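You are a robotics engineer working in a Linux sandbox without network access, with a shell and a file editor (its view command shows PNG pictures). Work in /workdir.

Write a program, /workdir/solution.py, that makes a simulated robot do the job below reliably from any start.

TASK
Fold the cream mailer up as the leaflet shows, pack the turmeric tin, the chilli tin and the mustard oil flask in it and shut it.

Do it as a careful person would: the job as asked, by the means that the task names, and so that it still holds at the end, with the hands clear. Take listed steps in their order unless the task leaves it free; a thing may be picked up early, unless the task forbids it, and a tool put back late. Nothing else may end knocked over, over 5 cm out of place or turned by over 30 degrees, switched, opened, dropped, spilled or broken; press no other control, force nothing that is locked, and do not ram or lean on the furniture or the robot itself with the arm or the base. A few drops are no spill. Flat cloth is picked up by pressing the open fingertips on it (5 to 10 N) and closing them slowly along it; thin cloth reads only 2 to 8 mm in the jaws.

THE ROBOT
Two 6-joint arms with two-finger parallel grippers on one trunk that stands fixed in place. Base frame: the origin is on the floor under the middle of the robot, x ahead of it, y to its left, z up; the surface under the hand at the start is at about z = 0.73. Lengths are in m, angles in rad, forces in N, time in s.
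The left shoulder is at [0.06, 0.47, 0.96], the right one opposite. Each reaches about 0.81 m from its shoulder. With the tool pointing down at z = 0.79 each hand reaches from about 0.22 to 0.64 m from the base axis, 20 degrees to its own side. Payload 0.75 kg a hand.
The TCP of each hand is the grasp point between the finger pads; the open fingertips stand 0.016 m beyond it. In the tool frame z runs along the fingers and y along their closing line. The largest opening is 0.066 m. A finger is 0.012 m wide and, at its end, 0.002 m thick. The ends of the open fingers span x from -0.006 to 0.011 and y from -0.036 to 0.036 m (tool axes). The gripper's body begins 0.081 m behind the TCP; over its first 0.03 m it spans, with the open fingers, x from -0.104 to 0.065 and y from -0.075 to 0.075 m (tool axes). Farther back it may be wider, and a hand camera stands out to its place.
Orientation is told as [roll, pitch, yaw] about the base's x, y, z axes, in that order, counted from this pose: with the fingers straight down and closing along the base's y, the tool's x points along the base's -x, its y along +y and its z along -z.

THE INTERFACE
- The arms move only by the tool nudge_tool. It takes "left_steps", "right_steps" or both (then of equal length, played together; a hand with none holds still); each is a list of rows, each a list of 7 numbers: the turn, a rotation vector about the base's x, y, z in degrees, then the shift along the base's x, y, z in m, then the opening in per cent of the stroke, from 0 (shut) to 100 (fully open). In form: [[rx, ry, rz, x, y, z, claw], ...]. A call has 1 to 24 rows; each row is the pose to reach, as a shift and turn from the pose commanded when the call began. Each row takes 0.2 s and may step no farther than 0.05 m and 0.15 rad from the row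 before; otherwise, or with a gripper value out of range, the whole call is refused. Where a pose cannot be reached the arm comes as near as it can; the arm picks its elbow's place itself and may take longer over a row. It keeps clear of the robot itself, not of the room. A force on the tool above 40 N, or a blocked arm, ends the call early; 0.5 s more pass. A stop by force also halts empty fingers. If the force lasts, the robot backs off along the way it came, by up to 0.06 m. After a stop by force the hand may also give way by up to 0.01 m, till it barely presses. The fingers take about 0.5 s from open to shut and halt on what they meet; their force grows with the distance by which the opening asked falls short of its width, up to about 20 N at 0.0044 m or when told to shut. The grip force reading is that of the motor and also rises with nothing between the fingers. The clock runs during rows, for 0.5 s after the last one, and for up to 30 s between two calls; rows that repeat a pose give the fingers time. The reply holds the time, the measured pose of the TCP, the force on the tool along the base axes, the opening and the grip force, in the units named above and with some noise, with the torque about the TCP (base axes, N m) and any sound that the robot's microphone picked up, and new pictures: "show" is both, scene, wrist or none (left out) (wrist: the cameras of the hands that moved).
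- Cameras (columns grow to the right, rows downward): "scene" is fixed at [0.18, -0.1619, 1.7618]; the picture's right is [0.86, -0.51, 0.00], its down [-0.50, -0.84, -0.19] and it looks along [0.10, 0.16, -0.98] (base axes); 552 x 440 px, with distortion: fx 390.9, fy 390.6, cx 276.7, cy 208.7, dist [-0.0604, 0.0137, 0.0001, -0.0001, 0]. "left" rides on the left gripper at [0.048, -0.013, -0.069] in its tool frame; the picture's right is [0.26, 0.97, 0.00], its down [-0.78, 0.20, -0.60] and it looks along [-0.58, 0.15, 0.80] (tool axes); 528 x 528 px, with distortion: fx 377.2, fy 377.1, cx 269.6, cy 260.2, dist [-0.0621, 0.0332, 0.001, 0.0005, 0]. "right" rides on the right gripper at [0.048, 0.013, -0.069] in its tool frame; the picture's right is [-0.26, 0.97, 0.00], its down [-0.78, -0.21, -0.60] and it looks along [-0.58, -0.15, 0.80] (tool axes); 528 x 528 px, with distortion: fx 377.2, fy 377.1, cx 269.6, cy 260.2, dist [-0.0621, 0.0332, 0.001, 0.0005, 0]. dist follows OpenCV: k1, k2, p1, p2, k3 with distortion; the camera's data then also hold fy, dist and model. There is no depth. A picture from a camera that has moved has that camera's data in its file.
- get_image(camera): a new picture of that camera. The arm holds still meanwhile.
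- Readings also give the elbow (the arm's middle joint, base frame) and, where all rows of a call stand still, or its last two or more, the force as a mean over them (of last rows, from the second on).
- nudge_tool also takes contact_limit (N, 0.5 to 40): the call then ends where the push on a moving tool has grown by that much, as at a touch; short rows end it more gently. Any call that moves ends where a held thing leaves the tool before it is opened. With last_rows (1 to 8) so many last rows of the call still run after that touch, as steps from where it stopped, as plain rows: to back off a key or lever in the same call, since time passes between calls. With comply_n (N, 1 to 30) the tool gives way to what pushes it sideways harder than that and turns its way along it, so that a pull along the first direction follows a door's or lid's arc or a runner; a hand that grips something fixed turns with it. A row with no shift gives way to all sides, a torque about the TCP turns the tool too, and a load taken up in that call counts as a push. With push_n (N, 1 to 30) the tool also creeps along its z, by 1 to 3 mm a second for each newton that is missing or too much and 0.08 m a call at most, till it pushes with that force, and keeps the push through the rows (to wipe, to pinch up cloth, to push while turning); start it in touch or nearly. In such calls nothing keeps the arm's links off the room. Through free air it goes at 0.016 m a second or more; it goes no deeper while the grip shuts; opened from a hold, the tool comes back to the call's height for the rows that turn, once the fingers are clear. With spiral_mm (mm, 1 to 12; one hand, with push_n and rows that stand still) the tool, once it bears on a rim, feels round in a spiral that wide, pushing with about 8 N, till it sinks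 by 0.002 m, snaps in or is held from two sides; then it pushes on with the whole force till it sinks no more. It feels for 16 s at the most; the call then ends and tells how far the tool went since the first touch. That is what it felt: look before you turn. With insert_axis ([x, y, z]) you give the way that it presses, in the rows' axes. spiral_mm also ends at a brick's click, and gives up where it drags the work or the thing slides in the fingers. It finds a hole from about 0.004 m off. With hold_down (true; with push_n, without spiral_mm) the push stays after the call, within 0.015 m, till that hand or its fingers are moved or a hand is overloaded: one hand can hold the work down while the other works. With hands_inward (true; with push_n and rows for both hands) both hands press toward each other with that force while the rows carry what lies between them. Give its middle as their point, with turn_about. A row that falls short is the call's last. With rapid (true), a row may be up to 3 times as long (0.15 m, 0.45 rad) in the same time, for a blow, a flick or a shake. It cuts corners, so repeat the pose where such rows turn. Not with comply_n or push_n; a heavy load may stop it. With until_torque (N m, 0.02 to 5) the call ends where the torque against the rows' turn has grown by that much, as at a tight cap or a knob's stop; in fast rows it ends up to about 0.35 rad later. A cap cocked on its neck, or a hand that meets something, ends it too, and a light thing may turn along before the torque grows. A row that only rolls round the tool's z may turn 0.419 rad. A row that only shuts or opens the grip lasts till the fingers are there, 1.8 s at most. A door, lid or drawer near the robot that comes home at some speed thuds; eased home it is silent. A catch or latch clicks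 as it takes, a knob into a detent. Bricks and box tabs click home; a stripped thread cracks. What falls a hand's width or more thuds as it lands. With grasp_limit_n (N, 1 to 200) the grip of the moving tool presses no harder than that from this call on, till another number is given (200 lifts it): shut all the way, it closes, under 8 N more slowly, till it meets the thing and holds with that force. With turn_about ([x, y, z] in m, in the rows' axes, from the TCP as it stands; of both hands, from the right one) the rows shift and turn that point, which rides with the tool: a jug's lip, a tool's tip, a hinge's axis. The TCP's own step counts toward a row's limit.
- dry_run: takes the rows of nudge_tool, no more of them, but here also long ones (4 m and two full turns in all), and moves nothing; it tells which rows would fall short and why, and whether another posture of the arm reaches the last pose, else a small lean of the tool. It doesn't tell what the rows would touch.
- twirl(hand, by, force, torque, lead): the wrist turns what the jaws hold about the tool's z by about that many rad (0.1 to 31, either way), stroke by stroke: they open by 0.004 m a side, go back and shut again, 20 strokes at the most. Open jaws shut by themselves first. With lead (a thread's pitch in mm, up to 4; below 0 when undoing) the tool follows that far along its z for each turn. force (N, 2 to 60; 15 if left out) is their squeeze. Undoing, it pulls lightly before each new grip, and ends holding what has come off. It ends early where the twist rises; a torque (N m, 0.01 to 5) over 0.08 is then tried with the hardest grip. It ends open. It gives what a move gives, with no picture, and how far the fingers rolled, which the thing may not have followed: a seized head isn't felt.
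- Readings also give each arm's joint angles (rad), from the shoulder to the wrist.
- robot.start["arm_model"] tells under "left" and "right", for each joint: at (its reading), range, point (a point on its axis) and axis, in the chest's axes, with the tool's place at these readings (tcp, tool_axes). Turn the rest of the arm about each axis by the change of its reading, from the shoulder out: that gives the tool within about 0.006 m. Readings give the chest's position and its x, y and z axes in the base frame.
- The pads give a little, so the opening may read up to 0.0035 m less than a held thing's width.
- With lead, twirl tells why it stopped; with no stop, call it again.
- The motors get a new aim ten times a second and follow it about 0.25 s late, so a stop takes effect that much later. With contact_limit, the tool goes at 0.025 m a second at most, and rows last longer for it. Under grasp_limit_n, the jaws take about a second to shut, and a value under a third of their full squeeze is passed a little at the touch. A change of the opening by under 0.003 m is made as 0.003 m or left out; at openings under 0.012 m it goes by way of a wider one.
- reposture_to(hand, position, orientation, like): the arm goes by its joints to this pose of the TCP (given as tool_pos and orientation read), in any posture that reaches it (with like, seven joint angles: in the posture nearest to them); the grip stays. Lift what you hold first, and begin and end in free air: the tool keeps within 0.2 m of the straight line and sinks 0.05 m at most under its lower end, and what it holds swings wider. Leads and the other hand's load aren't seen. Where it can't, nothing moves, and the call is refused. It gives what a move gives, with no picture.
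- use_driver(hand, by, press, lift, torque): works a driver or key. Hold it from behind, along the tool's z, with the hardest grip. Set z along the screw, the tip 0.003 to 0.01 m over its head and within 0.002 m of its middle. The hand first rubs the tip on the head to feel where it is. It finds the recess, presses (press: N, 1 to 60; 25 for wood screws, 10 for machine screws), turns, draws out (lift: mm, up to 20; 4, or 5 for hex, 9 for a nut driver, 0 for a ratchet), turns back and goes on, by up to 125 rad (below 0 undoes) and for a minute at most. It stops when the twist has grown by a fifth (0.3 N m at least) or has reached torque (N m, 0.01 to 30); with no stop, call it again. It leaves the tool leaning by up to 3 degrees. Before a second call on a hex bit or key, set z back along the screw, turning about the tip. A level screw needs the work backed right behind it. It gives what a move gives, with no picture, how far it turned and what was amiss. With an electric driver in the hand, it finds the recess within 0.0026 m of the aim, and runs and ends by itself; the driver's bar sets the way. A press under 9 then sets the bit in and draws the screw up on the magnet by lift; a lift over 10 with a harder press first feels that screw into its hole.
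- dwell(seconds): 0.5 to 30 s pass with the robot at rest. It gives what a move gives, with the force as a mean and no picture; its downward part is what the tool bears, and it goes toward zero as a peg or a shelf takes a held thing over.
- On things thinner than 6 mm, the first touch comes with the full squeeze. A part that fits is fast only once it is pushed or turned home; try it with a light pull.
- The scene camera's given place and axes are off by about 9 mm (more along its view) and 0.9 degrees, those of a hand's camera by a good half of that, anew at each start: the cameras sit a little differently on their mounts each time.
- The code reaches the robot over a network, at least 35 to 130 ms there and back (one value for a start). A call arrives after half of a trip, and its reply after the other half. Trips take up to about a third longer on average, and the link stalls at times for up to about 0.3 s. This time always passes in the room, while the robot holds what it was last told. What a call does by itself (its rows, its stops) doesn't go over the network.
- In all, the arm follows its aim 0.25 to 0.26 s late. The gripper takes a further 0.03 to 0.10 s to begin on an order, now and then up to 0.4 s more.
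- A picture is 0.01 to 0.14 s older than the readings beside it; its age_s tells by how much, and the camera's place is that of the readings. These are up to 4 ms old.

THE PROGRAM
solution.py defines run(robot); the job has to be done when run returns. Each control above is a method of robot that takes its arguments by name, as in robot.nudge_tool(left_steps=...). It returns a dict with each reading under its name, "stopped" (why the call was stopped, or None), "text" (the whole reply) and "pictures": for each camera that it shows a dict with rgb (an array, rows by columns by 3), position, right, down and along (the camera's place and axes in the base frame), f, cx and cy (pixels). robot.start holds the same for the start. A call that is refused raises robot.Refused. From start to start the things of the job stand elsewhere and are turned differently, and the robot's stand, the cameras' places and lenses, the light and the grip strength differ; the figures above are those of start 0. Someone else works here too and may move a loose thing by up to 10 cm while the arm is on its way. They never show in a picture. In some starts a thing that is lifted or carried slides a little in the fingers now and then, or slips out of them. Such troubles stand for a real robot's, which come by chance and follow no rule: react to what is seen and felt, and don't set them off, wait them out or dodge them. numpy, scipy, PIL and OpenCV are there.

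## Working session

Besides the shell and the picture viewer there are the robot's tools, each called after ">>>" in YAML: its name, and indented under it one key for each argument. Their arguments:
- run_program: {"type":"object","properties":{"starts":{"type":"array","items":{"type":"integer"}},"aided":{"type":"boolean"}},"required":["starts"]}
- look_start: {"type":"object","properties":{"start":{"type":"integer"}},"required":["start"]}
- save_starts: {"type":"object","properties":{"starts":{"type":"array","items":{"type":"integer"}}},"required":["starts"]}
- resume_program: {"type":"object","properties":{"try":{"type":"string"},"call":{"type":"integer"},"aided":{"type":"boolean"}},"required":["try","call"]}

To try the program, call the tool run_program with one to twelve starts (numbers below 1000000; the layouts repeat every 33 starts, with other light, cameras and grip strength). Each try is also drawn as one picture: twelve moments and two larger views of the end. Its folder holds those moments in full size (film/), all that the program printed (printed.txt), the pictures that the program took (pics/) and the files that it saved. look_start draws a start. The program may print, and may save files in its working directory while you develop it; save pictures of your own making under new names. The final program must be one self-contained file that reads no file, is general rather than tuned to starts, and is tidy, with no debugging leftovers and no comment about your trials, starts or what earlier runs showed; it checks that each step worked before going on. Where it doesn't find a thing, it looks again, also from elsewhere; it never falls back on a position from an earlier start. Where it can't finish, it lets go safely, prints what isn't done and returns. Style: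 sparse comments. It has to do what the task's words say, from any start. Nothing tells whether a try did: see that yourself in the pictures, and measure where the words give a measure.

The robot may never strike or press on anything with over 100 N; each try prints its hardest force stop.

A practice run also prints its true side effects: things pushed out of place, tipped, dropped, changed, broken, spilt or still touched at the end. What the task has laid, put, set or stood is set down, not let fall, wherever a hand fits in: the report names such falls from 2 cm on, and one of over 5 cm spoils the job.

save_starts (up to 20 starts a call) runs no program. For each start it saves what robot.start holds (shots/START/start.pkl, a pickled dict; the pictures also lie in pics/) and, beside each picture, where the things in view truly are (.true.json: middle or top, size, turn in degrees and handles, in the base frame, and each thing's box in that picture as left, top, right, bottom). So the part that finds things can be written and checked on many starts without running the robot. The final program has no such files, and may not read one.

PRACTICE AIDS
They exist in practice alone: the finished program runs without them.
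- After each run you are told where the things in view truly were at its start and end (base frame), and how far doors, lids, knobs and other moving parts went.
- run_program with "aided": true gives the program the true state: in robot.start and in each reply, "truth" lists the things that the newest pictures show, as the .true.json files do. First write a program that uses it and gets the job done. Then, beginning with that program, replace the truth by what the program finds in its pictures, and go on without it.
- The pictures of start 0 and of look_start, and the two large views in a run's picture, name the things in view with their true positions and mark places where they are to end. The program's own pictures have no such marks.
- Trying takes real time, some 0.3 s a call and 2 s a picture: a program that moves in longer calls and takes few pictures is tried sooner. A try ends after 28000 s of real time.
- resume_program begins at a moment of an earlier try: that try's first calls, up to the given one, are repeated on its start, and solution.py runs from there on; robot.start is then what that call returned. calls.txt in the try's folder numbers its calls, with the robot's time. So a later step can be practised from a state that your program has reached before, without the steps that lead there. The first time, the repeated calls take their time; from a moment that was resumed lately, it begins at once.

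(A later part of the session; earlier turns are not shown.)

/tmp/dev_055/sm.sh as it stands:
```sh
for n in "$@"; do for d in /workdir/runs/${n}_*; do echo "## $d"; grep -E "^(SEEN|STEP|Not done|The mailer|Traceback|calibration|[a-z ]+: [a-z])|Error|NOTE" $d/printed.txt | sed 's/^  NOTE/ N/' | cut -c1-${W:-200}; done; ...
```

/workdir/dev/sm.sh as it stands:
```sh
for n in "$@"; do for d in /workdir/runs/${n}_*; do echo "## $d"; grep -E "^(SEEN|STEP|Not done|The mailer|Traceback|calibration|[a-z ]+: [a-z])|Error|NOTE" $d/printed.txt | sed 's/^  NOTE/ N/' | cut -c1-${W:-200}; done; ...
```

>>> run_program:
  starts: [154,108,114,130]
  aided: true

```text
start 154: the program ran to its end; ended at 332 s after 184 calls; force stops 0; side effects: none; picture: runs/070_start154/film.png
truly, at the start (base frame, m): cream mailer middle [0.248, -0.02, 0.743], turned -90.0 degrees; turmeric tin middle [0.279, 0.313, 0.755], turned -20.0 degrees; cream mailer inside top [0.252, -0.02, 0.744], turned -90.0 degrees; chilli tin middle [0.448, 0.179, 0.755], turned 90.0 degrees; mustard oil flask middle [0.357, -0.21, 0.752], turned -162.0 degrees; cream mailer right back ear middle [0.323, -0.13, 0.743], turned to 0.0 degrees (shut 90.0, open 0.0); cream mailer right lid wing middle [0.402, -0.122, 0.743], turned to 0.0 degrees (shut 90.0, open 0.0); cream mailer right outer wall middle [0.248, -0.137, 0.743], turned to 0.0 degrees (shut 90.0, open 0.0); cream mailer right wall top middle [0.248, -0.165, 0.743], turned to -0.0 degrees (shut 90.0, open 0.0); cream mailer back wall middle [0.325, -0.02, 0.743], turned to -0.0 degrees (shut 90.0, open 0.0); cream mailer right inner wall middle [0.248, -0.193, 0.743], turned to -0.0 degrees (shut 90.0, open 0.0);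 blue styling board middle [0.313, -0.02, 0.736], turned -90.0 degrees; cream mailer lid middle [0.401, -0.02, 0.743], turned to -0.0 degrees (shut 90.0, open 0.0); cream mailer right front ear middle [0.173, -0.13, 0.743], turned to -0.0 degrees (shut 90.0, open 0.0); cream mailer left inner wall middle [0.248, 0.153, 0.743], turned to -0.0 degrees (shut 90.0, open 0.0); cream mailer left wall top middle [0.248, 0.125, 0.743], turned to -0.0 degrees (shut 90.0, open 0.0)
truly, at the end (base frame, m): cream mailer middle [0.312, -0.021, 0.743], turned -90.0 degrees; turmeric tin middle [0.279, 0.313, 0.755], turned -20.0 degrees; cream mailer inside top [0.316, -0.021, 0.744], turned -90.0 degrees; chilli tin middle [0.431, 0.263, 0.755], turned 117.0 degrees; mustard oil flask middle [0.362, -0.302, 0.752], turned 160.0 degrees; cream mailer left front ear middle [0.258, 0.09, 0.767], turned to -6.9 degrees (shut 90.0, open 0.0); cream mailer right front ear middle [0.257, -0.131, 0.767], turned to -6.9 degrees (shut 90.0, open 0.0); cream mailer left inner wall middle [0.313, 0.152, 0.744], turned to -0.0 degrees (shut 90.0, open 0.0); cream mailer right inner wall middle [0.311, -0.194, 0.744], turned to -0.0 degrees (shut 90.0, open 0.0); cream mailer left wall top middle [0.313, 0.124, 0.743], turned to 0.7 degrees (shut 90.0, open 0.0); cream mailer right wall top middle [0.312, -0.166, 0.743], turned to 0.9 degrees (shut 90.0, open 0.0); cream mailer left outer wall middle [0.313, 0.096, 0.743], turned to 0.3 degrees (shut 90.0, open 0.0); cream mailer right outer wall middle [0.312, -0.138, 0.743], turned to 0.0 degrees (shut 90.0, open 0.0); cream mailer right back ear middle [0.387, -0.132, 0.743], turned to 0.1 degrees (shut 90.0, open 0.0); cream mailer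 left back ear middle [0.388, 0.089, 0.743], turned to 0.2 degrees (shut 90.0, open 0.0); cream mailer front wall middle [0.26, -0.021, 0.769], turned to 87.0 degrees (shut 90.0, open 0.0)
truly, parts that move: cream mailer right back ear turns from 90 (shut) to 0 (open) degrees: 0 at the start, 0 to 0.1 on the way, 0.1 at the end; cream mailer right lid wing turns from 90 (shut) to 0 (open) degrees: 0 at the start, 0 to 0 on the way, 0 at the end; cream mailer right outer wall turns from 90 (shut) to 0 (open) degrees: 0 at the start, -0.1 to 0.3 on the way, 0 at the end; cream mailer right wall top turns from 90 (shut) to 0 (open) degrees: -0 at the start, -0 to 1 on the way, 0.9 at the end; cream mailer back wall turns from 90 (shut) to 0 (open) degrees: -0 at the start, -0.1 to 0.4 on the way, -0.1 at the end; cream mailer right inner wall turns from 90 (shut) to 0 (open) degrees: -0 at the start, -0 to -0 on the way, -0 at the end; cream mailer lid turns from 90 (shut) to 0 (open) degrees: -0 at the start, -0 to 0.5 on the way, -0 at the end; cream mailer right front ear turns from 90 (shut) to 0 (open) degrees: -0 at the start, -20.2 to -0 on the way, -6.9 at the end
 far as the arm can: row 10 (row 10: the arm would meet the robot's body; short by 0.015 m and 0.0 rad)"]
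crease_bac t291 L [-3,170,196] g66 F[4,-1,-2] R [-53,59,42] g30 F[-1,-2,2] [156]
fold the back wall: a move ended early: right hand out of reach, approached as far as the arm can: row 10 (row 10: the arm would meet the robot's body; short by 0.015 m and 0.0 rad)
withdraw t292 L [-4,170,195] g66 F[2,0,-3] R [-53,58,42] g42 F[-1,-3,1] [157]
withdraw t295 L [-5,170,228] g66 F[0,0,-3] R [-55,58,146] g52 F[0,0,-3] [158]
rest t297 L [-3,170,205] g66 F[0,0,1] R [2,169,191] g66 F[2,2,-3] [159]
SEEN[164] t299 313,-22,-0.8 (312,-21,0,tilt0) FW87/87 TF5 LFE-6/-7 RFE-7/-7 t:-35,333 c:116,283 m:49,-279
STEP fold the back wall
  NOTE 165 nudge_tool ["right hand out of reach, approached as far as the arm can: row 10 (row 10: the arm would meet the robot's body; short by 0.015 m and 0.0 rad)"]
crease_bac t305 L [-2,171,197] g66 F[0,0,1] R [-53,59,42] g30 F[-1,-4,2] [165]
fold the back wall: a move ended early: right hand out of reach, approached as far as the arm can: row 10 (row 10: the arm would meet the robot's body; short by 0.015 m and 0.0 rad)
withdraw t306 L [-2,171,197] g66 F[-1,1,1] R [-52,58,42] g42 F[-1,-2,2] [166]
withdraw t309 L [-4,172,219] g66 F[0,-1,-3] R [-54,59,144] g55 F[0,0,-4] [167]
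rest t311 L [-3,171,193] g66 F[1,0,2] R [2,171,190] g66 F[4,2,-2] [168]
SEEN[173] t312 313,-22,-0.8 (312,-21,0,tilt0) FW86/87 TF6 LFE-6/-7 RFE-7/-7 t:-35,333 c:116,283 m:49,-278
STEP fold the back wall
  NOTE 174 nudge_tool ["right hand out of reach, approached as far as the arm can: row 10 (row 10: the arm would meet the robot's body; short by 0.013 m and 0.0 rad)"]
crease_bac t318 L [-2,170,198] g66 F[1,0,-3] R [-53,57,42] g30 F[-1,-4,4] [174]
fold the back wall: a move ended early: right hand out of reach, approached as far as the arm can: row 10 (row 10: the arm would meet the robot's body; short by 0.013 m and 0.0 rad)
withdraw t319 L [-3,170,198] g66 F[2,-1,-3] R [-52,55,43] g42 F[0,-2,2] [175]
withdraw t322 L [-3,169,230] g66 F[0,-1,-3] R [-56,57,144] g52 F[-1,1,-2] [176]
rest t324 L [-1,168,205] g66 F[0,-1,3] R [1,169,189] g64 F[4,2,-3] [177]
SEEN[182] t326 313,-22,-0.8 (312,-21,0,tilt0) FW86/87 TF3 LFE-6/-7 RFE-7/-7 t:-35,333 c:116,283 m:49,-278
STEP fold the back wall
withdraw t330 L [-2,171,196] g66 F[0,0,2] R [2,170,196] g64 F[1,2,-2] [183]
withdraw t332 L [-2,172,220] g66 F[0,-1,-4] R [3,170,221] g64 F[1,1,-3] [184]
Not done: could not fold the back wall.

start 108: the program ran to its end; ended at 693 s after 303 calls; force stops 0; side effects: none; picture: runs/070_start108/film.png
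truly, at the start (base frame, m): cream mailer middle [0.348, -0.02, 0.743], turned -90.0 degrees; turmeric tin middle [0.379, 0.365, 0.755], turned -5.0 degrees; cream mailer inside top [0.352, -0.02, 0.744], turned -90.0 degrees; chilli tin middle [0.509, 0.301, 0.755], turned -112.0 degrees; mustard oil flask middle [0.349, -0.306, 0.752], turned 153.0 degrees; cream mailer right outer wall middle [0.348, -0.137, 0.743], turned to 0.0 degrees (shut 90.0, open 0.0); cream mailer right wall top middle [0.348, -0.165, 0.743], turned to -0.0 degrees (shut 90.0, open 0.0); cream mailer right front ear middle [0.273, -0.13, 0.743], turned to -0.0 degrees (shut 90.0, open 0.0); cream mailer right back ear middle [0.423, -0.13, 0.743], turned to 0.0 degrees (shut 90.0, open 0.0); cream mailer right inner wall middle [0.348, -0.193, 0.743], turned to -0.0 degrees (shut 90.0, open 0.0); cream mailer front wall middle [0.271, -0.02, 0.743], turned to 0.0 degrees (shut 90.0, open 0.0); cream mailer back wall middle [0.425, -0.02, 0.743], turned to -0.0 degrees (shut 90.0, open 0.0); blue styling board middle [0.413, -0.02, 0.736], turned -90.0 degrees; cream mailer right lid wing middle [0.502, -0.122, 0.743], turned to 0.0 degrees (shut 90.0, open 0.0); cream mailer left inner wall middle [0.348, 0.153, 0.743], turned to -0.0 degrees (shut 90.0, open 0.0); cream mailer lid middle [0.501, -0.02, 0.743], turned to -0.0 degrees (shut 90.0, open 0.0)
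truly, at the end (base frame, m): cream mailer middle [0.341, -0.019, 0.743], turned -88.0 degrees; cream mailer left wall top middle [0.339, 0.07, 0.795], turned to 96.8 degrees (shut 90.0, open 0.0); cream mailer right wall top middle [0.344, -0.107, 0.795], turned to 89.2 degrees (shut 90.0, open 0.0); cream mailer left outer wall middle [0.339, 0.072, 0.769], turned to 89.5 degrees (shut 90.0, open 0.0); cream mailer right outer wall middle [0.344, -0.11, 0.769], turned to 89.5 degrees (shut 90.0, open 0.0); cream mailer left lid wing middle [0.338, 0.063, 0.774], turned to 92.6 degrees (shut 90.0, open 0.0); cream mailer right lid wing middle [0.343, -0.1, 0.774], turned to 93.9 degrees (shut 90.0, open 0.0); cream mailer right inner wall middle [0.344, -0.104, 0.77], turned to 90.0 degrees (shut 90.0, open 0.0); cream mailer left inner wall middle [0.339, 0.067, 0.769], turned to 82.4 degrees (shut 90.0, open 0.0); cream mailer lid middle [0.341, -0.019, 0.793], turned to 90.9 degrees (shut 90.0, open 0.0); cream mailer front wall middle [0.29, -0.02, 0.769], turned to 89.0 degrees (shut 90.0, open 0.0); cream mailer tuck flap middle [0.292, -0.02, 0.768], turned to 88.6 degrees (shut 90.0, open 0.0); cream mailer back wall middle [0.392, -0.017, 0.769], turned to 91.5 degrees (shut 90.0, open 0.0); blue styling board middle [0.413, -0.02, 0.736], turned -90.0 degrees; mailer leaflet middle [0.717, -0.085, 0.863], turned -90.0 degrees; red towel middle [0.571, 0.478, 0.755], its own corners [[0.664, 0.406, 0.731], [0.557, 0.498, 0.731], [0.521, 0.412, 0.731], [0.652, 0.522, 0.731]], 21% lying open
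truly, parts that move: cream mailer right outer wall turns from 90 (shut) to 0 (open) degrees: 0 at the start, 0 to 90.7 on the way, 89.5 at the end; cream mailer right wall top turns from 90 (shut) to 0 (open) degrees: -0 at the start, -0 to 90.2 on the way, 89.2 at the end; cream mailer right front ear turns from 90 (shut) to 0 (open) degrees: -0 at the start, -25.9 to 165 on the way, 89.4 at the end; cream mailer right back ear turns from 90 (shut) to 0 (open) degrees: 0 at the start, -1 to 166.3 on the way, 89.5 at the end; cream mailer right inner wall turns from 90 (shut) to 0 (open) degrees: -0 at the start, -0 to 106.8 on the way, 90 at the end; cream mailer front wall turns from 90 (shut) to 0 (open) degrees: 0 at the start, 0 to 148.4 on the way, 89 at the end; cream mailer back wall turns from 90 (shut) to 0 (open) degrees: -0 at the start, -0 to 143.9 on the way, 91.5 at the end; cream mailer right lid wing turns from 90 (shut) to 0 (open) degrees: 0 at the start, -9.4 to 166.1 on the way, 93.9 at the end
2 L [2,170,198] g66 F[2,-1,-2] R [-78,12,26] g64 F[-2,-5,1] [265]
hold_front t615 L [2,170,198] g66 F[2,-2,-1] R [-52,11,25] g1 F[-1,3,13] [266]
fold_wing t620 L [73,114,95] g66 F[-4,2,1] R [-52,11,25] g1 F[-1,2,14] [267]
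fold_wing t624 L [47,62,95] g8 F[4,-2,-2] R [-52,11,25] g1 F[-1,-1,14] [268]
fold_wing t626 L [46,61,95] g8 F[3,-2,-2] R [-52,11,25] g1 F[-1,-1,16] [269]
fold_wing t628 L [23,159,129] g40 F[4,-2,-3] R [-52,11,25] g1 F[-1,-1,16] [270]
leave_fron t630 L [22,160,129] g40 F[3,-2,-2] R [-78,10,24] g66 F[3,5,-2] [271]
leave_fron t631 L [22,160,129] g40 F[3,-1,-3] R [-79,43,133] g66 F[2,3,-1] [272]
rest t638 L [2,171,197] g64 F[4,-1,-2] R [-3,171,197] g66 F[4,2,-2] [274]
SEEN[277] t638 329,-10,0.5 (331,-11,0,tilt0) TF79/80 LLW91/93 LWT90/97 LIW90/82 RLW92/94 t:5,52 c:1,-52 m:4,-1
STEP move the tray
hold_front t644 L [2,171,196] g64 F[3,0,-2] R [-80,9,26] g66 F[-2,-4,1] [278]
hold_front t647 L [2,171,197] g64 F[2,0,-2] R [-53,10,25] g1 F[-3,-3,1] [279]
move_tray t648 L [-11,181,197] g64 F[2,-1,-2] R [-55,9,25] g1 F[2,5,-2] [280]
leave_fron t650 L [-11,181,196] g64 F[1,-2,-1] R [-79,10,24] g66 F[3,4,-2] [281]
leave_fron t652 L [-11,181,196] g64 F[3,-1,-1] R [-78,42,134] g66 F[2,4,-1] [282]
rest t654 L [0,171,198] g64 F[-3,3,0] R [-1,171,198] g66 F[4,2,-1] [283]
SEEN[286] t654 336,-19,0.9 (339,-20,1,tilt0) TF79/80 LLW91/93 LWT90/97 LIW90/82 RLW92/94 t:10,56 c:5,-53 m:7,-1
STEP shut the lid
hold_side t664 L [58,-25,141] g64 F[1,-1,1] R [-23,117,125] g38 F[-2,-2,2] [288]
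hold_side t665 L [58,-24,139] g64 F[1,-2,1] R [-23,88,66] g38 F[-2,-2,2] [289]
hold_side t667 L [58,-24,137] g64 F[0,-1,2] R [-23,87,58] g38 F[0,-1,23] [290]
shut t670 L [-6,-26,101] g64 F[-2,2,2] R [-22,87,58] g38 F[1,-1,24] [291]
shut t672 L [-7,-27,97] g37 F[2,-6,1] R [-23,87,58] g38 F[0,0,25] [292]
shut t674 L [-7,-27,97] g37 F[3,-6,0] R [-23,117,124] g38 F[3,3,-3] [293]
shut t676 L [-8,-27,98] g25 F[0,-4,2] R [-24,117,124] g38 F[4,1,-4] [294]
shut t680 L [-19,-25,70] g27 F[-1,0,-1] R [-24,118,125] g38 F[2,1,-2] [295]
shut t682 L [-17,-22,65] g66 F[-2,6,0] R [-24,118,125] g38 F[2,2,-3] [296]
shut t684 L [-19,-22,52] g66 F[3,-4,12] R [-24,118,125] g38 F[2,2,-3] [297]
shut t686 L [-18,-23,142] g66 F[0,1,-4] R [-24,118,125] g38 F[2,1,-2] [298]
rest t693 L [3,171,197] g66 F[4,-2,-2] R [-3,170,197] g66 F[2,1,-1] [300]
SEEN[303] t693 338,-18,1.8 (341,-19,2,tilt0) L92/91 TF84/89 LLW91/93 LWT90/97 LIW90/82 RLW92/94 t:9,54 c:2,-55/9,-52 m:5,-3/11,-2
The mailer is folded, packed and shut.

start 114: the program ran to its end; ended at 789 s after 345 calls; force stops 0; side effects: none; picture: runs/070_start114/film.png
truly, at the start (base frame, m): cream mailer middle [0.348, -0.02, 0.743], turned -90.0 degrees; turmeric tin middle [0.281, 0.216, 0.755], turned 106.0 degrees; cream mailer inside top [0.352, -0.02, 0.744], turned -90.0 degrees; chilli tin middle [0.56, 0.167, 0.755], turned 91.0 degrees; mustard oil flask middle [0.339, -0.318, 0.752], turned 38.0 degrees; cream mailer left inner wall middle [0.348, 0.153, 0.743], turned to -0.0 degrees (shut 90.0, open 0.0); cream mailer left wall top middle [0.348, 0.125, 0.743], turned to -0.0 degrees (shut 90.0, open 0.0); cream mailer left outer wall middle [0.348, 0.097, 0.743], turned to 0.0 degrees (shut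 90.0, open 0.0); cream mailer left back ear middle [0.423, 0.09, 0.743], turned to 0.0 degrees (shut 90.0, open 0.0); cream mailer left front ear middle [0.273, 0.09, 0.743], turned to -0.0 degrees (shut 90.0, open 0.0); cream mailer left lid wing middle [0.502, 0.082, 0.743], turned to 0.0 degrees (shut 90.0, open 0.0); cream mailer right front ear middle [0.273, -0.13, 0.743], turned to -0.0 degrees (shut 90.0, open 0.0); cream mailer front wall middle [0.271, -0.02, 0.743], turned to 0.0 degrees (shut 90.0, open 0.0); cream mailer back wall middle [0.425, -0.02, 0.743], turned to -0.0 degrees (shut 90.0, open 0.0); cream mailer right outer wall middle [0.348, -0.137, 0.743], turned to 0.0 degrees (shut 90.0, open 0.0); blue styling board middle [0.413, -0.02, 0.736], turned -90.0 degrees
truly, at the end (base frame, m): cream mailer left wall top middle [0.327, 0.07, 0.795], turned to 95.6 degrees (shut 90.0, open 0.0); cream mailer right wall top middle [0.329, -0.107, 0.795], turned to 86.0 degrees (shut 90.0, open 0.0); cream mailer left outer wall middle [0.327, 0.073, 0.769], turned to 89.5 degrees (shut 90.0, open 0.0); cream mailer left lid wing middle [0.326, 0.063, 0.774], turned to 93.5 degrees (shut 90.0, open 0.0); cream mailer right outer wall middle [0.329, -0.109, 0.769], turned to 89.5 degrees (shut 90.0, open 0.0); cream mailer right lid wing middle [0.328, -0.1, 0.774], turned to 92.6 degrees (shut 90.0, open 0.0); cream mailer left inner wall middle [0.327, 0.067, 0.769], turned to 83.6 degrees (shut 90.0, open 0.0); cream mailer right inner wall middle [0.329, -0.104, 0.77], turned to 93.2 degrees (shut 90.0, open 0.0); cream mailer lid middle [0.328, -0.018, 0.793], turned to 90.8 degrees (shut 90.0, open 0.0); cream mailer back wall middle [0.379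, -0.018, 0.769], turned to 91.5 degrees (shut 90.0, open 0.0); cream mailer front wall middle [0.277, -0.019, 0.769], turned to 89.0 degrees (shut 90.0, open 0.0); cream mailer tuck flap middle [0.279, -0.019, 0.768], turned to 88.8 degrees (shut 90.0, open 0.0); blue styling board middle [0.413, -0.02, 0.736], turned -90.0 degrees; mailer leaflet middle [0.724, 0.078, 0.863], turned -91.0 degrees; red towel middle [0.571, 0.478, 0.755], its own corners [[0.664, 0.406, 0.731], [0.557, 0.498, 0.731], [0.521, 0.412, 0.731], [0.652, 0.522, 0.731]], 21% lying open
truly, parts that move: cream mailer left inner wall turns from 90 (shut) to 0 (open) degrees: -0 at the start, -0 to 107.5 on the way, 83.6 at the end; cream mailer left wall top turns from 90 (shut) to 0 (open) degrees: -0 at the start, -1.5 to 102.9 on the way, 95.6 at the end; cream mailer left outer wall turns from 90 (shut) to 0 (open) degrees: 0 at the start, -1.5 to 90.5 on the way, 89.5 at the end; cream mailer left back ear turns from 90 (shut) to 0 (open) degrees: 0 at the start, -6.4 to 165.8 on the way, 89.5 at the end; cream mailer left front ear turns from 90 (shut) to 0 (open) degrees: -0 at the start, -23.6 to 161.6 on the way, 89.4 at the end; cream mailer left lid wing turns from 90 (shut) to 0 (open) degrees: 0 at the start, 0 to 167.1 on the way, 93.5 at the end; cream mailer right front ear turns from 90 (shut) to 0 (open) degrees: -0 at the start, -23.6 to 161 on the way, 89.4 at the end; cream mailer front wall turns from 90 (shut) to 0 (open) degrees: 0 at the start, 0 to 147.6 on the way, 89 at the end
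d_wing t705 L [-51,11,25] g1 F[-1,-1,14] R [48,61,95] g9 F[2,2,-3] [307]
fold_wing t707 L [-51,11,25] g1 F[0,0,16] R [22,157,129] g40 F[4,0,-2] [308]
leave_fron t709 L [-79,10,23] g66 F[3,-5,-2] R [21,158,129] g40 F[3,1,-2] [309]
leave_fron t710 L [-79,45,133] g66 F[2,-5,-1] R [21,158,129] g40 F[3,2,-2] [310]
rest t717 L [2,171,197] g66 F[3,-2,-2] R [-2,169,196] g64 F[3,0,-1] [312]
SEEN[315] t717 338,-17,0.8 (330,-19,1,tilt0) TF79/80 LWT90/96 LIW90/83 RLW92/93 RWT90/86 RIW90/93 t:8,49/1,48 c:3,-60/-5,-58 m:1,-4/-7,-3
STEP fold the left wing
hold_front t723 L [1,170,197] g66 F[3,-2,-2] R [-79,11,27] g64 F[-2,-4,2] [316]
hold_front t726 L [1,170,198] g66 F[2,-1,-1] R [-52,11,26] g1 F[1,4,14] [317]
fold_wing t731 L [74,116,98] g66 F[-3,3,1] R [-52,11,26] g1 F[0,4,14] [318]
fold_wing t735 L [47,61,95] g8 F[4,-1,-2] R [-52,11,26] g1 F[-1,0,15] [319]
fold_wing t737 L [46,61,95] g8 F[2,-2,-3] R [-52,11,26] g1 F[0,1,15] [320]
fold_wing t739 L [22,157,128] g40 F[3,-2,-2] R [-52,11,26] g1 F[0,1,15] [321]
leave_fron t741 L [21,159,129] g40 F[4,-2,-2] R [-79,10,23] g66 F[2,5,-2] [322]
leave_fron t742 L [21,159,129] g40 F[3,-1,-3] R [-78,44,132] g66 F[1,3,-2] [323]
rest t749 L [4,170,196] g64 F[4,-2,-3] R [-3,171,195] g66 F[2,1,-2] [325]
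SEEN[328] t749 337,-17,0.8 (329,-19,1,tilt0) TF79/80 LLW92/94 LWT90/96 LIW90/84 RLW92/93 RWT90/86 RIW90/93 t:10,52/3,48 c:8,-59/2,-58 m:2,-4
STEP shut the lid
hold_side t759 L [58,-26,141] g64 F[1,-1,1] R [-23,118,126] g38 F[-1,-1,0] [330]
hold_side t761 L [58,-26,139] g64 F[0,-1,2] R [-22,88,66] g38 F[-3,-2,2] [331]
hold_side t762 L [58,-25,139] g64 F[1,0,2] R [-22,89,56] g38 F[2,-1,17] [332]
shut t766 L [-7,-25,98] g64 F[-2,6,3] R [-23,89,56] g38 F[2,-2,17] [333]
shut t768 L [-8,-26,96] g36 F[2,-6,-1] R [-23,90,55] g38 F[2,-1,18] [334]
shut t770 L [-8,-26,96] g36 F[3,-5,0] R [-22,116,122] g38 F[2,1,-3] [335]
shut t773 L [-7,-26,99] g27 F[-1,0,0] R [-23,116,122] g38 F[2,2,-3] [336]
shut t776 L [-19,-25,69] g26 F[0,0,0] R [-23,117,122] g38 F[1,2,-3] [337]
shut t779 L [-17,-23,66] g66 F[-3,4,2] R [-23,117,123] g38 F[2,2,-2] [338]
shut t781 L [-18,-23,53] g66 F[4,-5,17] R [-23,117,123] g38 F[1,2,-2] [339]
shut t783 L [-19,-24,141] g66 F[1,0,-3] R [-23,117,123] g38 F[2,2,-2] [340]
rest t789 L [3,171,197] g66 F[3,-2,-2] R [-2,170,197] g66 F[3,2,-2] [342]
SEEN[345] t789 335,-16,0.8 (328,-18,1,tilt0) L89/91 TF86/89 LLW92/94 LWT90/96 LIW90/84 RLW92/93 RWT90/86 RIW90/93 t:12,51/4,48 c:10,-60/2,-58 m:4,-5
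The mailer is folded, packed and shut.

start 130: the program ran to its end; ended at 703 s after 300 calls; force stops 0; side effects: none; picture: runs/070_start130/film.png
truly, at the start (base frame, m): cream mailer middle [0.351, -0.048, 0.743], turned -90.0 degrees; turmeric tin middle [0.339, 0.274, 0.755], turned 44.0 degrees; cream mailer inside top [0.355, -0.048, 0.744], turned -90.0 degrees; chilli tin middle [0.475, 0.281, 0.755], turned 11.0 degrees; mustard oil flask middle [0.496, -0.344, 0.752], turned -1.0 degrees; cream mailer left inner wall middle [0.351, 0.125, 0.743], turned to -0.0 degrees (shut 90.0, open 0.0); cream mailer left wall top middle [0.351, 0.097, 0.743], turned to -0.0 degrees (shut 90.0, open 0.0); cream mailer left outer wall middle [0.351, 0.069, 0.743], turned to 0.0 degrees (shut 90.0, open 0.0); cream mailer right outer wall middle [0.351, -0.165, 0.743], turned to 0.0 degrees (shut 90.0, open 0.0); cream mailer left front ear middle [0.275, 0.062, 0.743], turned to -0.0 degrees (shut 90.0, open 0.0); cream mailer right wall top middle [0.351, -0.194, 0.743], turned to -0.0 degrees (shut 90.0, open 0.0); cream mailer right front ear middle [0.276, -0.159, 0.743], turned to -0.0 degrees (shut 90.0, open 0.0); cream mailer right inner wall middle [0.351, -0.221, 0.743], turned to -0.0 degrees (shut 90.0, open 0.0); cream mailer left back ear middle [0.426, 0.062, 0.743], turned to 0.0 degrees (shut 90.0, open 0.0); cream mailer right back ear middle [0.426, -0.159, 0.743], turned to 0.0 degrees (shut 90.0, open 0.0); cream mailer front wall middle [0.274, -0.048, 0.743], turned to 0.0 degrees (shut 90.0, open 0.0)
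truly, at the end (base frame, m): cream mailer right wall top middle [0.329, -0.131, 0.795], turned to 95.7 degrees (shut 90.0, open 0.0); cream mailer left wall top middle [0.326, 0.047, 0.795], turned to 96.7 degrees (shut 90.0, open 0.0); cream mailer right outer wall middle [0.329, -0.133, 0.769], turned to 89.5 degrees (shut 90.0, open 0.0); cream mailer right lid wing middle [0.328, -0.124, 0.774], turned to 91.5 degrees (shut 90.0, open 0.0); cream mailer right inner wall middle [0.329, -0.128, 0.769], turned to 83.5 degrees (shut 90.0, open 0.0); cream mailer left outer wall middle [0.326, 0.049, 0.769], turned to 89.5 degrees (shut 90.0, open 0.0); cream mailer left lid wing middle [0.325, 0.04, 0.774], turned to 92.1 degrees (shut 90.0, open 0.0); cream mailer left inner wall middle [0.326, 0.044, 0.769], turned to 82.4 degrees (shut 90.0, open 0.0); cream mailer lid middle [0.327, -0.042, 0.793], turned to 90.9 degrees (shut 90.0, open 0.0); cream mailer back wall middle [0.378, -0.041, 0.769], turned to 91.5 degrees (shut 90.0, open 0.0); cream mailer front wall middle [0.276, -0.043, 0.769], turned to 89.0 degrees (shut 90.0, open 0.0); cream mailer tuck flap middle [0.278, -0.043, 0.768], turned to 88.7 degrees (shut 90.0, open 0.0); blue styling board middle [0.416, -0.048, 0.736], turned -90.0 degrees; mailer leaflet middle [0.72, -0.056, 0.863], turned -90.0 degrees; red towel middle [0.571, 0.478, 0.755], its own corners [[0.664, 0.406, 0.731], [0.557, 0.498, 0.731], [0.521, 0.412, 0.731], [0.652, 0.522, 0.731]], 21% lying open
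truly, parts that move: cream mailer left inner wall turns from 90 (shut) to 0 (open) degrees: -0 at the start, -0 to 106.9 on the way, 82.4 at the end; cream mailer left wall top turns from 90 (shut) to 0 (open) degrees: -0 at the start, -1.3 to 103 on the way, 96.7 at the end; cream mailer left outer wall turns from 90 (shut) to 0 (open) degrees: 0 at the start, -1.4 to 90.5 on the way, 89.5 at the end; cream mailer right outer wall turns from 90 (shut) to 0 (open) degrees: 0 at the start, 0 to 90.7 on the way, 89.5 at the end; cream mailer left front ear turns from 90 (shut) to 0 (open) degrees: -0 at the start, -22.5 to 160.9 on the way, 89.4 at the end; cream mailer right wall top turns from 90 (shut) to 0 (open) degrees: -0 at the start, -0 to 97.4 on the way, 95.7 at the end; cream mailer right front ear turns from 90 (shut) to 0 (open) degrees: -0 at the start, -22.5 to 162.2 on the way, 89.4 at the end; cream mailer right inner wall turns from 90 (shut) to 0 (open) degrees: -0 at the start, -0 to 106.6 on the way, 83.5 at the end
53,11,25] g1 F[2,-3,14] R [49,61,93] g5 F[3,2,-2] [261]
fold_wing t617 L [-53,11,25] g1 F[0,-2,15] R [46,62,92] g10 F[2,1,-2] [262]
fold_wing t619 L [-53,11,25] g1 F[1,-1,15] R [22,156,129] g40 F[4,2,-3] [263]
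leave_fron t621 L [-78,9,24] g66 F[3,-6,-3] R [22,157,129] g40 F[4,1,-2] [264]
leave_fron t622 L [-76,45,130] g66 F[1,-2,-2] R [21,157,129] g40 F[4,1,-3] [265]
rest t629 L [0,170,197] g66 F[3,-3,-2] R [0,169,195] g64 F[4,1,-2] [267]
SEEN[270] t629 333,-38,-0.1 (335,-35,0,tilt0) TF79/80 LWT90/97 LIW90/82 RLW90/92 t:-1,53 c:2,-54/6,-48 m:8,-5
STEP fold the left wing
hold_front t636 L [1,169,197] g66 F[3,-1,-3] R [-77,10,26] g64 F[-1,-3,1] [271]
hold_front t638 L [1,169,198] g66 F[2,-2,-2] R [-51,10,25] g1 F[0,5,15] [272]
fold_wing t644 L [74,113,98] g66 F[-4,2,2] R [-51,10,25] g1 F[0,5,15] [273]
fold_wing t648 L [47,61,96] g8 F[3,-3,0] R [-51,10,25] g1 F[0,2,15] [274]
fold_wing t650 L [46,61,96] g8 F[1,-2,-2] R [-51,11,25] g1 F[1,2,15] [275]
fold_wing t652 L [21,157,127] g40 F[4,-2,-3] R [-51,11,25] g1 F[1,1,17] [276]
leave_fron t654 L [20,159,128] g40 F[4,-2,-3] R [-78,10,23] g66 F[3,4,-3] [277]
leave_fron t656 L [20,159,128] g40 F[2,-2,-2] R [-78,42,129] g66 F[-1,0,-3] [278]
rest t663 L [1,169,196] g64 F[5,-2,-2] R [0,171,195] g66 F[3,1,-2] [280]
SEEN[283] t663 333,-39,-0.5 (336,-36,0,tilt0) TF79/80 LLW93/94 LWT90/97 LIW90/82 RLW90/92 t:2,54/6,59 c:4,-53/8,-47 m:11,-2
STEP shut the lid
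hold_side t673 L [58,-25,140] g64 F[1,-2,2] R [-21,116,124] g38 F[-2,-2,1] [285]
hold_side t675 L [57,-25,137] g64 F[2,-2,1] R [-22,87,66] g38 F[-1,-2,1] [286]
hold_side t676 L [57,-24,136] g64 F[0,-1,1] R [-24,86,57] g38 F[0,1,20] [287]
shut t680 L [-4,-27,100] g64 F[-3,6,3] R [-26,87,55] g38 F[1,2,21] [288]
shut t682 L [-8,-27,97] g38 F[3,-7,0] R [-26,87,55] g38 F[1,2,21] [289]
shut t684 L [-8,-27,98] g38 F[3,-7,0] R [-23,118,125] g38 F[3,3,-3] [290]
shut t686 L [-8,-27,98] g26 F[1,-6,1] R [-24,119,125] g38 F[2,2,-2] [291]
shut t690 L [-21,-27,73] g26 F[-3,2,1] R [-24,119,125] g38 F[2,2,-2] [292]
shut t692 L [-17,-24,67] g66 F[-2,6,1] R [-25,119,125] g38 F[2,2,-2] [293]
shut t694 L [-18,-23,53] g66 F[4,-5,15] R [-25,119,125] g38 F[1,1,-3] [294]
shut t696 L [-19,-23,142] g66 F[0,1,-2] R [-25,119,126] g38 F[2,2,-2] [295]
rest t703 L [-1,171,196] g66 F[4,-3,-1] R [-1,170,195] g66 F[2,2,-2] [297]
SEEN[300] t703 323,-45,0.6 (327,-42,1,tilt0) L92/91 TF99/89 LLW93/92 LWT90/97 LIW90/82 RLW90/92 RWT90/96 RIW90/84 t:14,60 c:13,-47 m:21,5
The mailer is folded, packed and shut.
```

```bash
cd /workdir; W=150 sh dev/sm.sh 070 | grep -v "^ N.*heard" | head -190
```

```text
## /workdir/runs/070_start108
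calibration [344.76 -19.16   0.36] [0.6 0.9 0.8 1.  1.6 1.3 1.1 1.1 0.9 1.7 1.  1.4 3.  1.7]
SEEN[37] t55 345,-19,0.4 (348,-20,0,tilt0) t:-/37,384 c:161,320 m:1,-286
STEP find the turmeric tin
SEEN[46] t77 345,-19,0.4 (348,-20,0,tilt0) t:31,385 c:161,321 m:0,-286
STEP fold the front wall
SEEN[61] t110 344,-17,0.5 (347,-18,0,tilt0) FW88/88 LFE-3/-10 RFE-3/-10 t:33,383 c:163,319 m:1,-288
STEP fold the back wall
SEEN[79] t158 340,-14,0.5 (343,-15,0,tilt0) FW87 BW83 LFE-3/-10 RFE-3/-10 t:37,379 c:167,315 m:4,-291
STEP fold the right ears
SEEN[94] t196 338,-12,0.8 (342,-13,0,tilt0) FW84 BW83 LFE-3/-10 RFE90/91 RBE94/95 t:40,378 c:170,313 m:5,-293
STEP fold the left ears
SEEN[109] t234 338,-14,0.5 (341,-15,0,tilt0) FW84 BW82 LFE91/92 LBE94/94 RFE90/91 RBE94/95 t:39,379 c:169,315 m:7,-291
STEP raise the left side
SEEN[129] t279 336,-16,0.4 (340,-16,0,tilt0) FW83 BW82 LFE91/92 LBE94/94 LOW28/27 LWT30/35 LIW6/4 RFE90/91 RBE94/95 t:40,382 c:170,317 m:8,-289
STEP raise the right side
SEEN[149] t326 336,-14,0.5 (339,-15,0,tilt0) FW83 BW82 LFE91/92 LBE94/94 LOW28/26 LWT31/35 LIW7/4 RFE90/91 RBE94 ROW31 RWT21/36 RIW13/6 t:41,380 c:171
STEP roll the right side
SEEN[167] t370 334,-11,1.6 (337,-12,1,tilt0) LFE92/92 LBE95/94 LOW27/26 LWT30/35 LIW6/4 t:50,376 c:179,309 m:5,-294
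STEP roll the left side
SEEN[184] t411 331,-14,-0.1 (334,-14,0,tilt0) t:42,380 c:173,317 m:17,-291
STEP pack the turmeric tin
SEEN[202] t454 331,-13,-0.1 (334,-14,0,tilt0) t:-1,49 c:173,316 m:17,-292
STEP pack the chilli tin
SEEN[220] t499 331,-13,-0.1 (334,-14,0,tilt0) t:-1,49 c:-3,-52 m:17,-292
STEP pack the mustard oil flask
SEEN[237] t540 331,-13,-0.1 (334,-14,0,tilt0) t:-1,53 c:-3,-52 m:-2,-1
STEP fold the tuck flap
SEEN[251] t574 331,-11,0.2 (334,-12,0,tilt0) TF80/80 LWT90/97 LIW90/82 t:-1,53 c:-3,-52 m:-2,-1
STEP fold the right wing
SEEN[264] t606 330,-10,0.5 (332,-11,0,tilt0) TF79/80 LWT90/97 LIW90/82 RLW92/94 t:4,52 c:-1,-52 m:2,-1
STEP fold the left wing
SEEN[277] t638 329,-10,0.5 (331,-11,0,tilt0) TF79/80 LLW91/93 LWT90/97 LIW90/82 RLW92/94 t:5,52 c:1,-52 m:4,-1
STEP move the tray
SEEN[286] t654 336,-19,0.9 (339,-20,1,tilt0) TF79/80 LLW91/93 LWT90/97 LIW90/82 RLW92/94 t:10,56 c:5,-53 m:7,-1
STEP shut the lid
SEEN[303] t693 338,-18,1.8 (341,-19,2,tilt0) L92/91 TF84/89 LLW91/93 LWT90/97 LIW90/82 RLW92/94 t:9,54 c:2,-55/9,-52 m:5,-3/11,-2
The mailer is folded, packed and shut.
## /workdir/runs/070_start114
calibration [355.27 -17.78   0.01] [0.8 0.8 1.4 0.8 1.4 1.7 1.8 1.  1.4 1.1 1.1 1.8 0.9 1. ]
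SEEN[37] t57 356,-18,0.1 (348,-20,0,tilt0) t:-66,236/-74,234 c:211,187/205,185 m:-10,-295/-17,-300
STEP fold the front wall
SEEN[52] t90 354,-16,0.3 (346,-17,0,tilt0) FW87/88 LFE-3/-9 RFE-3/-9 t:-64,233/-72,232 c:213,183/207,182 m:-9,-298/-16,-302
STEP fold the back wall
SEEN[71] t139 338,-12,-0.2 (331,-13,0,tilt0) FW86 BW82 LFE-3/-9 RFE-3/-9 t:-50,229/-58,227 c:227,181/221,180 m:9,-302/2,-306
STEP fold the right ears
SEEN[86] t177 337,-10,-0.2 (330,-12,0,tilt0) FW85 BW83 LFE-3/-9 RFE90/91 RBE93/93 t:-49,227/-57,226 c:228,179/222,178 m:10,-304/3,-308
STEP fold the left ears
SEEN[101] t216 337,-10,-0.7 (330,-12,-1,tilt0) FW83 BW83 LFE90/91 LBE93/94 LLW3/1 RFE90/91 RBE93/93 t:-51,227/-59,225 c:227,181/221,180 m:13,-303/6,-3
STEP raise the left side
SEEN[121] t261 337,-11,-0.8 (329,-13,-1,tilt0) FW83 BW83 LFE90/91 LBE94/94 LLW4/1 LOW26/28 LWT38/37 LIW6/6 RFE90/91 RBE93/93 t:-55,231/-62,229 c:227,1
STEP raise the right side
SEEN[141] t307 335,-9,-0.8 (328,-10,-1,tilt0) FW83 BW82 LFE90/91 LBE94/94 LLW3/1 LOW27/27 LWT37/37 LIW5/5 RFE90 RBE93 ROW28/27 RWT36/35 RIW-0/3 t:-53,
STEP roll the right side
SEEN[162] t356 334,-8,-0.8 (327,-9,-1,tilt0) FW83 BW84 LFE90/91 LBE94/94 LLW3/1 LOW27/27 LWT36/37 LIW5/5 RFE90 RBE92 ROW88/89 RWT86/84 RIW92/96 t:-52,
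STEP roll the right side
SEEN[183] t404 332,-5,-0.3 (325,-7,0,tilt0) LFE90/91 LBE94/94 LOW27/27 LWT36/37 LIW4/5 RWT90/86 RIW90/93 t:-48,225/-55,224 c:233,175/227,173 m:15,-308
STEP roll the left side
SEEN[204] t450 329,-7,-1.4 (322,-8,-2,tilt0) LFE89/89 LBE94 LOW84/90 LWT83/87 LIW93/92 RWT90/86 RIW90/93 t:-49,226/-57,224 c:233,181/227,179 m:24,-306
STEP roll the left side
SEEN[222] t492 326,-8,-2.6 (319,-9,-3,tilt0) RWT90/86 RIW90/93 t:-52,226/-59,224 c:232,187/225,185 m:33,-305/27,-309
STEP move the tray
SEEN[231] t508 339,-20,0.1 (331,-22,0,tilt0) RWT90/86 RIW90/93 t:-53,241/-60,239 c:228,188/222,187 m:7,-294/-0,-298
STEP pack the turmeric tin
SEEN[249] t552 339,-20,0.2 (331,-22,0,tilt0) RWT90/86 RIW90/93 t:0,49/-7,48 c:228,188/222,187 m:7,-294/-1,-298
STEP pack the chilli tin
SEEN[268] t599 339,-21,0.2 (331,-22,0,tilt0) RWT90/86 RIW90/93 t:0,49/-8,49 c:0,-53/-8,-52 m:7,-293/-1,-297
STEP pack the mustard oil flask
SEEN[288] t651 338,-20,0.1 (331,-22,0,tilt0) RWT90/86 RIW90/93 t:0,49/-7,49 c:0,-59/-7,-59 m:-3,-4/-10,-3
STEP fold the tuck flap
SEEN[302] t685 338,-19,0.7 (330,-20,0,tilt0) TF80/81 LWT90/97 LIW90/83 RWT90/86 RIW90/93 t:-0,49/-7,49 c:-0,-60/-7,-58 m:-3,-4/-11,-3
STEP fold the right wing
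SEEN[315] t717 338,-17,0.8 (330,-19,1,tilt0) TF79/80 LWT90/96 LIW90/83 RLW92/93 RWT90/86 RIW90/93 t:8,49/1,48 c:3,-60/-5,-58 m:1,-4/-7,-3
STEP fold the left wing
SEEN[328] t749 337,-17,0.8 (329,-19,1,tilt0) TF79/80 LLW92/94 LWT90/96 LIW90/84 RLW92/93 RWT90/86 RIW90/93 t:10,52/3,48 c:8,-59/2,-58 m:2,-4
STEP shut the lid
SEEN[345] t789 335,-16,0.8 (328,-18,1,tilt0) L89/91 TF86/89 LLW92/94 LWT90/96 LIW90/84 RLW92/93 RWT90/86 RIW90/93 t:12,51/4,48 c:10,-60/2,-58 m:4,-5
The mailer is folded, packed and shut.
## /workdir/runs/070_start130
calibration [346.99 -51.35  -0.49] [0.8 0.8 1.1 0.7 1.4 1.1 0.9 1.2 0.9 0.8 1.2 1.7 1.6 1.1]
SEEN[37] t58 347,-52,-0.5 (351,-48,0,tilt0) t:-/-11,325 c:123,328 m:146,-295/152,-291
STEP find the turmeric tin
SEEN[46] t80 347,-52,-0.5 (351,-48,0,tilt0) t:-10,322 c:125,329 m:145,-295/152,-291
STEP fold the front wall
SEEN[61] t115 344,-48,-0.3 (348,-45,0,tilt0) FW87/87 LFE-3/-8 RFE-3/-8 t:-6,318 c:129,325 m:147,-299/153,-295
STEP fold the back wall
SEEN[80] t165 340,-45,-0.4 (344,-42,0,tilt0) FW87 BW83 LFE-3/-8 RFE-3/-8 t:-3,315 c:132,322 m:152,-302/158,-298
STEP fold the right ears
SEEN[95] t203 341,-45,-0.3 (344,-42,0,tilt0) FW84 BW84 LFE-3/-8 RFE91/91 RBE94/94 RLW3/1 t:-2,315 c:133,322 m:151,-302/157,-298
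STEP fold the left ears
SEEN[110] t242 341,-46,-0.7 (345,-42,0,tilt0) FW83 BW84 LFE90/90 LBE95/95 RFE91/91 RBE94/94 RLW3/1 t:-5,316 c:130,324 m:152,-301/158,-296
STEP raise the left side
SEEN[130] t287 341,-47,-0.7 (344,-43,0,tilt0) FW82 BW83 LFE90/90 LBE95/95 LLW4/1 LOW30/27 LWT27/37 LIW11/4 RFE91/91 RBE94/94 RLW3/1 t:-5,317 c:130,325
STEP raise the right side
SEEN[150] t333 339,-44,-0.7 (343,-41,0,tilt0) FW82 BW83 LFE90/90 LBE95/95 LOW28/27 LWT27/37 LIW11/4 RFE91 RBE94 RLW3/1 ROW28/27 RWT35/36 RIW5/4 t:-3,3
STEP roll the right side
SEEN[171] t383 336,-41,0.5 (340,-37,1,tilt0) LFE90/90 LBE95/95 LOW28/26 LWT27/37 LIW11/4 t:7,311 c:142,316 m:151,-309/157,-305
STEP roll the left side
SEEN[190] t430 333,-42,-1.3 (337,-39,-1,tilt0) t:-1,313 c:134,322 m:163,-302/169,-298
STEP pack the turmeric tin
SEEN[207] t473 334,-42,-1.4 (337,-39,-1,tilt0) t:-6,49 c:134,322 m:164,-302/170,-298
STEP pack the chilli tin
SEEN[225] t518 334,-42,-1.4 (337,-39,-1,tilt0) t:-6,49 c:-4,-54/0,-49 m:163,-302/170,-298
STEP pack the mustard oil flask
SEEN[243] t561 334,-42,-1.4 (337,-39,-1,tilt0) t:-5,54/-2,59 c:-4,-54/0,-49 m:-3,-2/1,3
STEP fold the tuck flap
SEEN[257] t596 334,-39,-0.2 (337,-36,0,tilt0) TF80/80 LWT90/97 LIW90/82 t:-5,54 c:-4,-54/0,-49 m:-3,-2/1,3
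STEP fold the right wing
SEEN[270] t629 333,-38,-0.1 (335,-35,0,tilt0) TF79/80 LWT90/97 LIW90/82 RLW90/92 t:-1,53 c:2,-54/6,-48 m:8,-5
STEP fold the left wing
SEEN[283] t663 333,-39,-0.5 (336,-36,0,tilt0) TF79/80 LLW93/94 LWT90/97 LIW90/82 RLW90/92 t:2,54/6,59 c:4,-53/8,-47 m:11,-2
STEP shut the lid
SEEN[300] t703 323,-45,0.6 (327,-42,1,tilt0) L92/91 TF99/89 LLW93/92 LWT90/97 LIW90/82 RLW90/92 RWT90/96 RIW90/84 t:14,60 c:13,-47 m:21,5
The mailer is folded, packed and shut.
## /workdir/runs/070_start154
calibration [248.44 -20.33  -0.53] [0.6 1.7 0.8 1.3 2.6 1.8 2.1 0.7 0.9 1.5 1.3 2.2 1.2 1.1]
SEEN[37] t56 249,-20,-0.5 (248,-20,0,tilt0) t:31,332 c:198,198 m:109,-190
STEP set the chilli tin aside
SEEN[55] t92 249,-21,-0.5 (248,-20,0,tilt0) t:31,332 c:182,282 m:109,-190
STEP set the mustard oil flask aside
SEEN[73] t129 249,-20,-0.5 (248,-20,0,tilt0) t:31,332 c:182,282 m:-/115,-281
STEP find the mustard oil flask
SEEN[82] t151 249,-20,-0.5 (248,-20,0,tilt0) t:31,332 c:182,282 m:112,-282
STEP shift the blank
SEEN[90] t165 306,-17,-17.7 (305,-16,-17,tilt0) t:-122,306 c:37,302 m:136,-255
STEP fold the front wall
SEEN[105] t198 304,-19,-17.7 (303,-18,-17,tilt0) FW4 t:-121,308 c:38,305 m:137,-253
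STEP shift the blank
SEEN[113] t210 317,-20,-22.1 (316,-19,-22,tilt0) FW3 t:-156,295 c:2,303 m:144,-245
STEP fold the front wall
SEEN[128] t243 314,-24,-22.2 (313,-23,-22,tilt0) FW87/87 LFE-2/-7 RFE-1/-7 t:-155,299 c:4,308 m:146,-240
STEP move the mailer back
SEEN[137] t259 313,-22,-0.8 (312,-21,0,tilt0) FW86/87 LFE-6/-7 RFE-6/-7 t:-35,333 c:116,283 m:48,-279
STEP fold the back wall
 N 138 nudge_tool ["right hand out of reach, approached as far as the arm can: row 10 (row 10: the arm would meet the robot's body; short by 0.014 m a
fold the back wall: a move ended early: right hand out of reach, approached as far as the arm can: row 10 (row 10: the arm would meet the robot's body
SEEN[146] t271 313,-22,-0.8 (312,-21,0,tilt0) FW86/87 LFE-6/-7 RFE-7/-7 t:-35,333 c:116,283 m:48,-278
STEP fold the back wall
 N 147 nudge_tool ["right hand out of reach, approached as far as the arm can: row 10 (row 10: the arm would meet the robot's body; short by 0.014 m a
fold the back wall: a move ended early: right hand out of reach, approached as far as the arm can: row 10 (row 10: the arm would meet the robot's body
SEEN[155] t285 313,-22,-0.8 (312,-21,0,tilt0) FW86/87 LFE-6/-7 RFE-7/-7 t:-35,333 c:116,283 m:48,-279
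STEP fold the back wall
 N 156 nudge_tool ["right hand out of reach, approached as far as the arm can: row 10 (row 10: the arm would meet the robot's body; short by 0.015 m a
fold the back wall: a move ended early: right hand out of reach, approached as far as the arm can: row 10 (row 10: the arm would meet the robot's body
SEEN[164] t299 313,-22,-0.8 (312,-21,0,tilt0) FW87/87 TF5 LFE-6/-7 RFE-7/-7 t:-35,333 c:116,283 m:49,-279
STEP fold the back wall
 N 165 nudge_tool ["right hand out of reach, approached as far as the arm can: row 10 (row 10: the arm would meet the robot's body; short by 0.015 m a
fold the back wall: a move ended early: right hand out of reach, approached as far as the arm can: row 10 (row 10: the arm would meet the robot's body
SEEN[173] t312 313,-22,-0.8 (312,-21,0,tilt0) FW86/87 TF6 LFE-6/-7 RFE-7/-7 t:-35,333 c:116,283 m:49,-278
STEP fold the back wall
 N 174 nudge_tool ["right hand out of reach, approached as far as the arm can: row 10 (row 10: the arm would meet the robot's body; short by 0.013 m a
fold the back wall: a move ended early: right hand out of reach, approached as far as the arm can: row 10 (row 10: the arm would meet the robot's body
SEEN[182] t326 313,-22,-0.8 (312,-21,0,tilt0) FW86/87 TF3 LFE-6/-7 RFE-7/-7 t:-35,333 c:116,283 m:49,-278
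STEP fold the back wall
Not done: could not fold the back wall.
```

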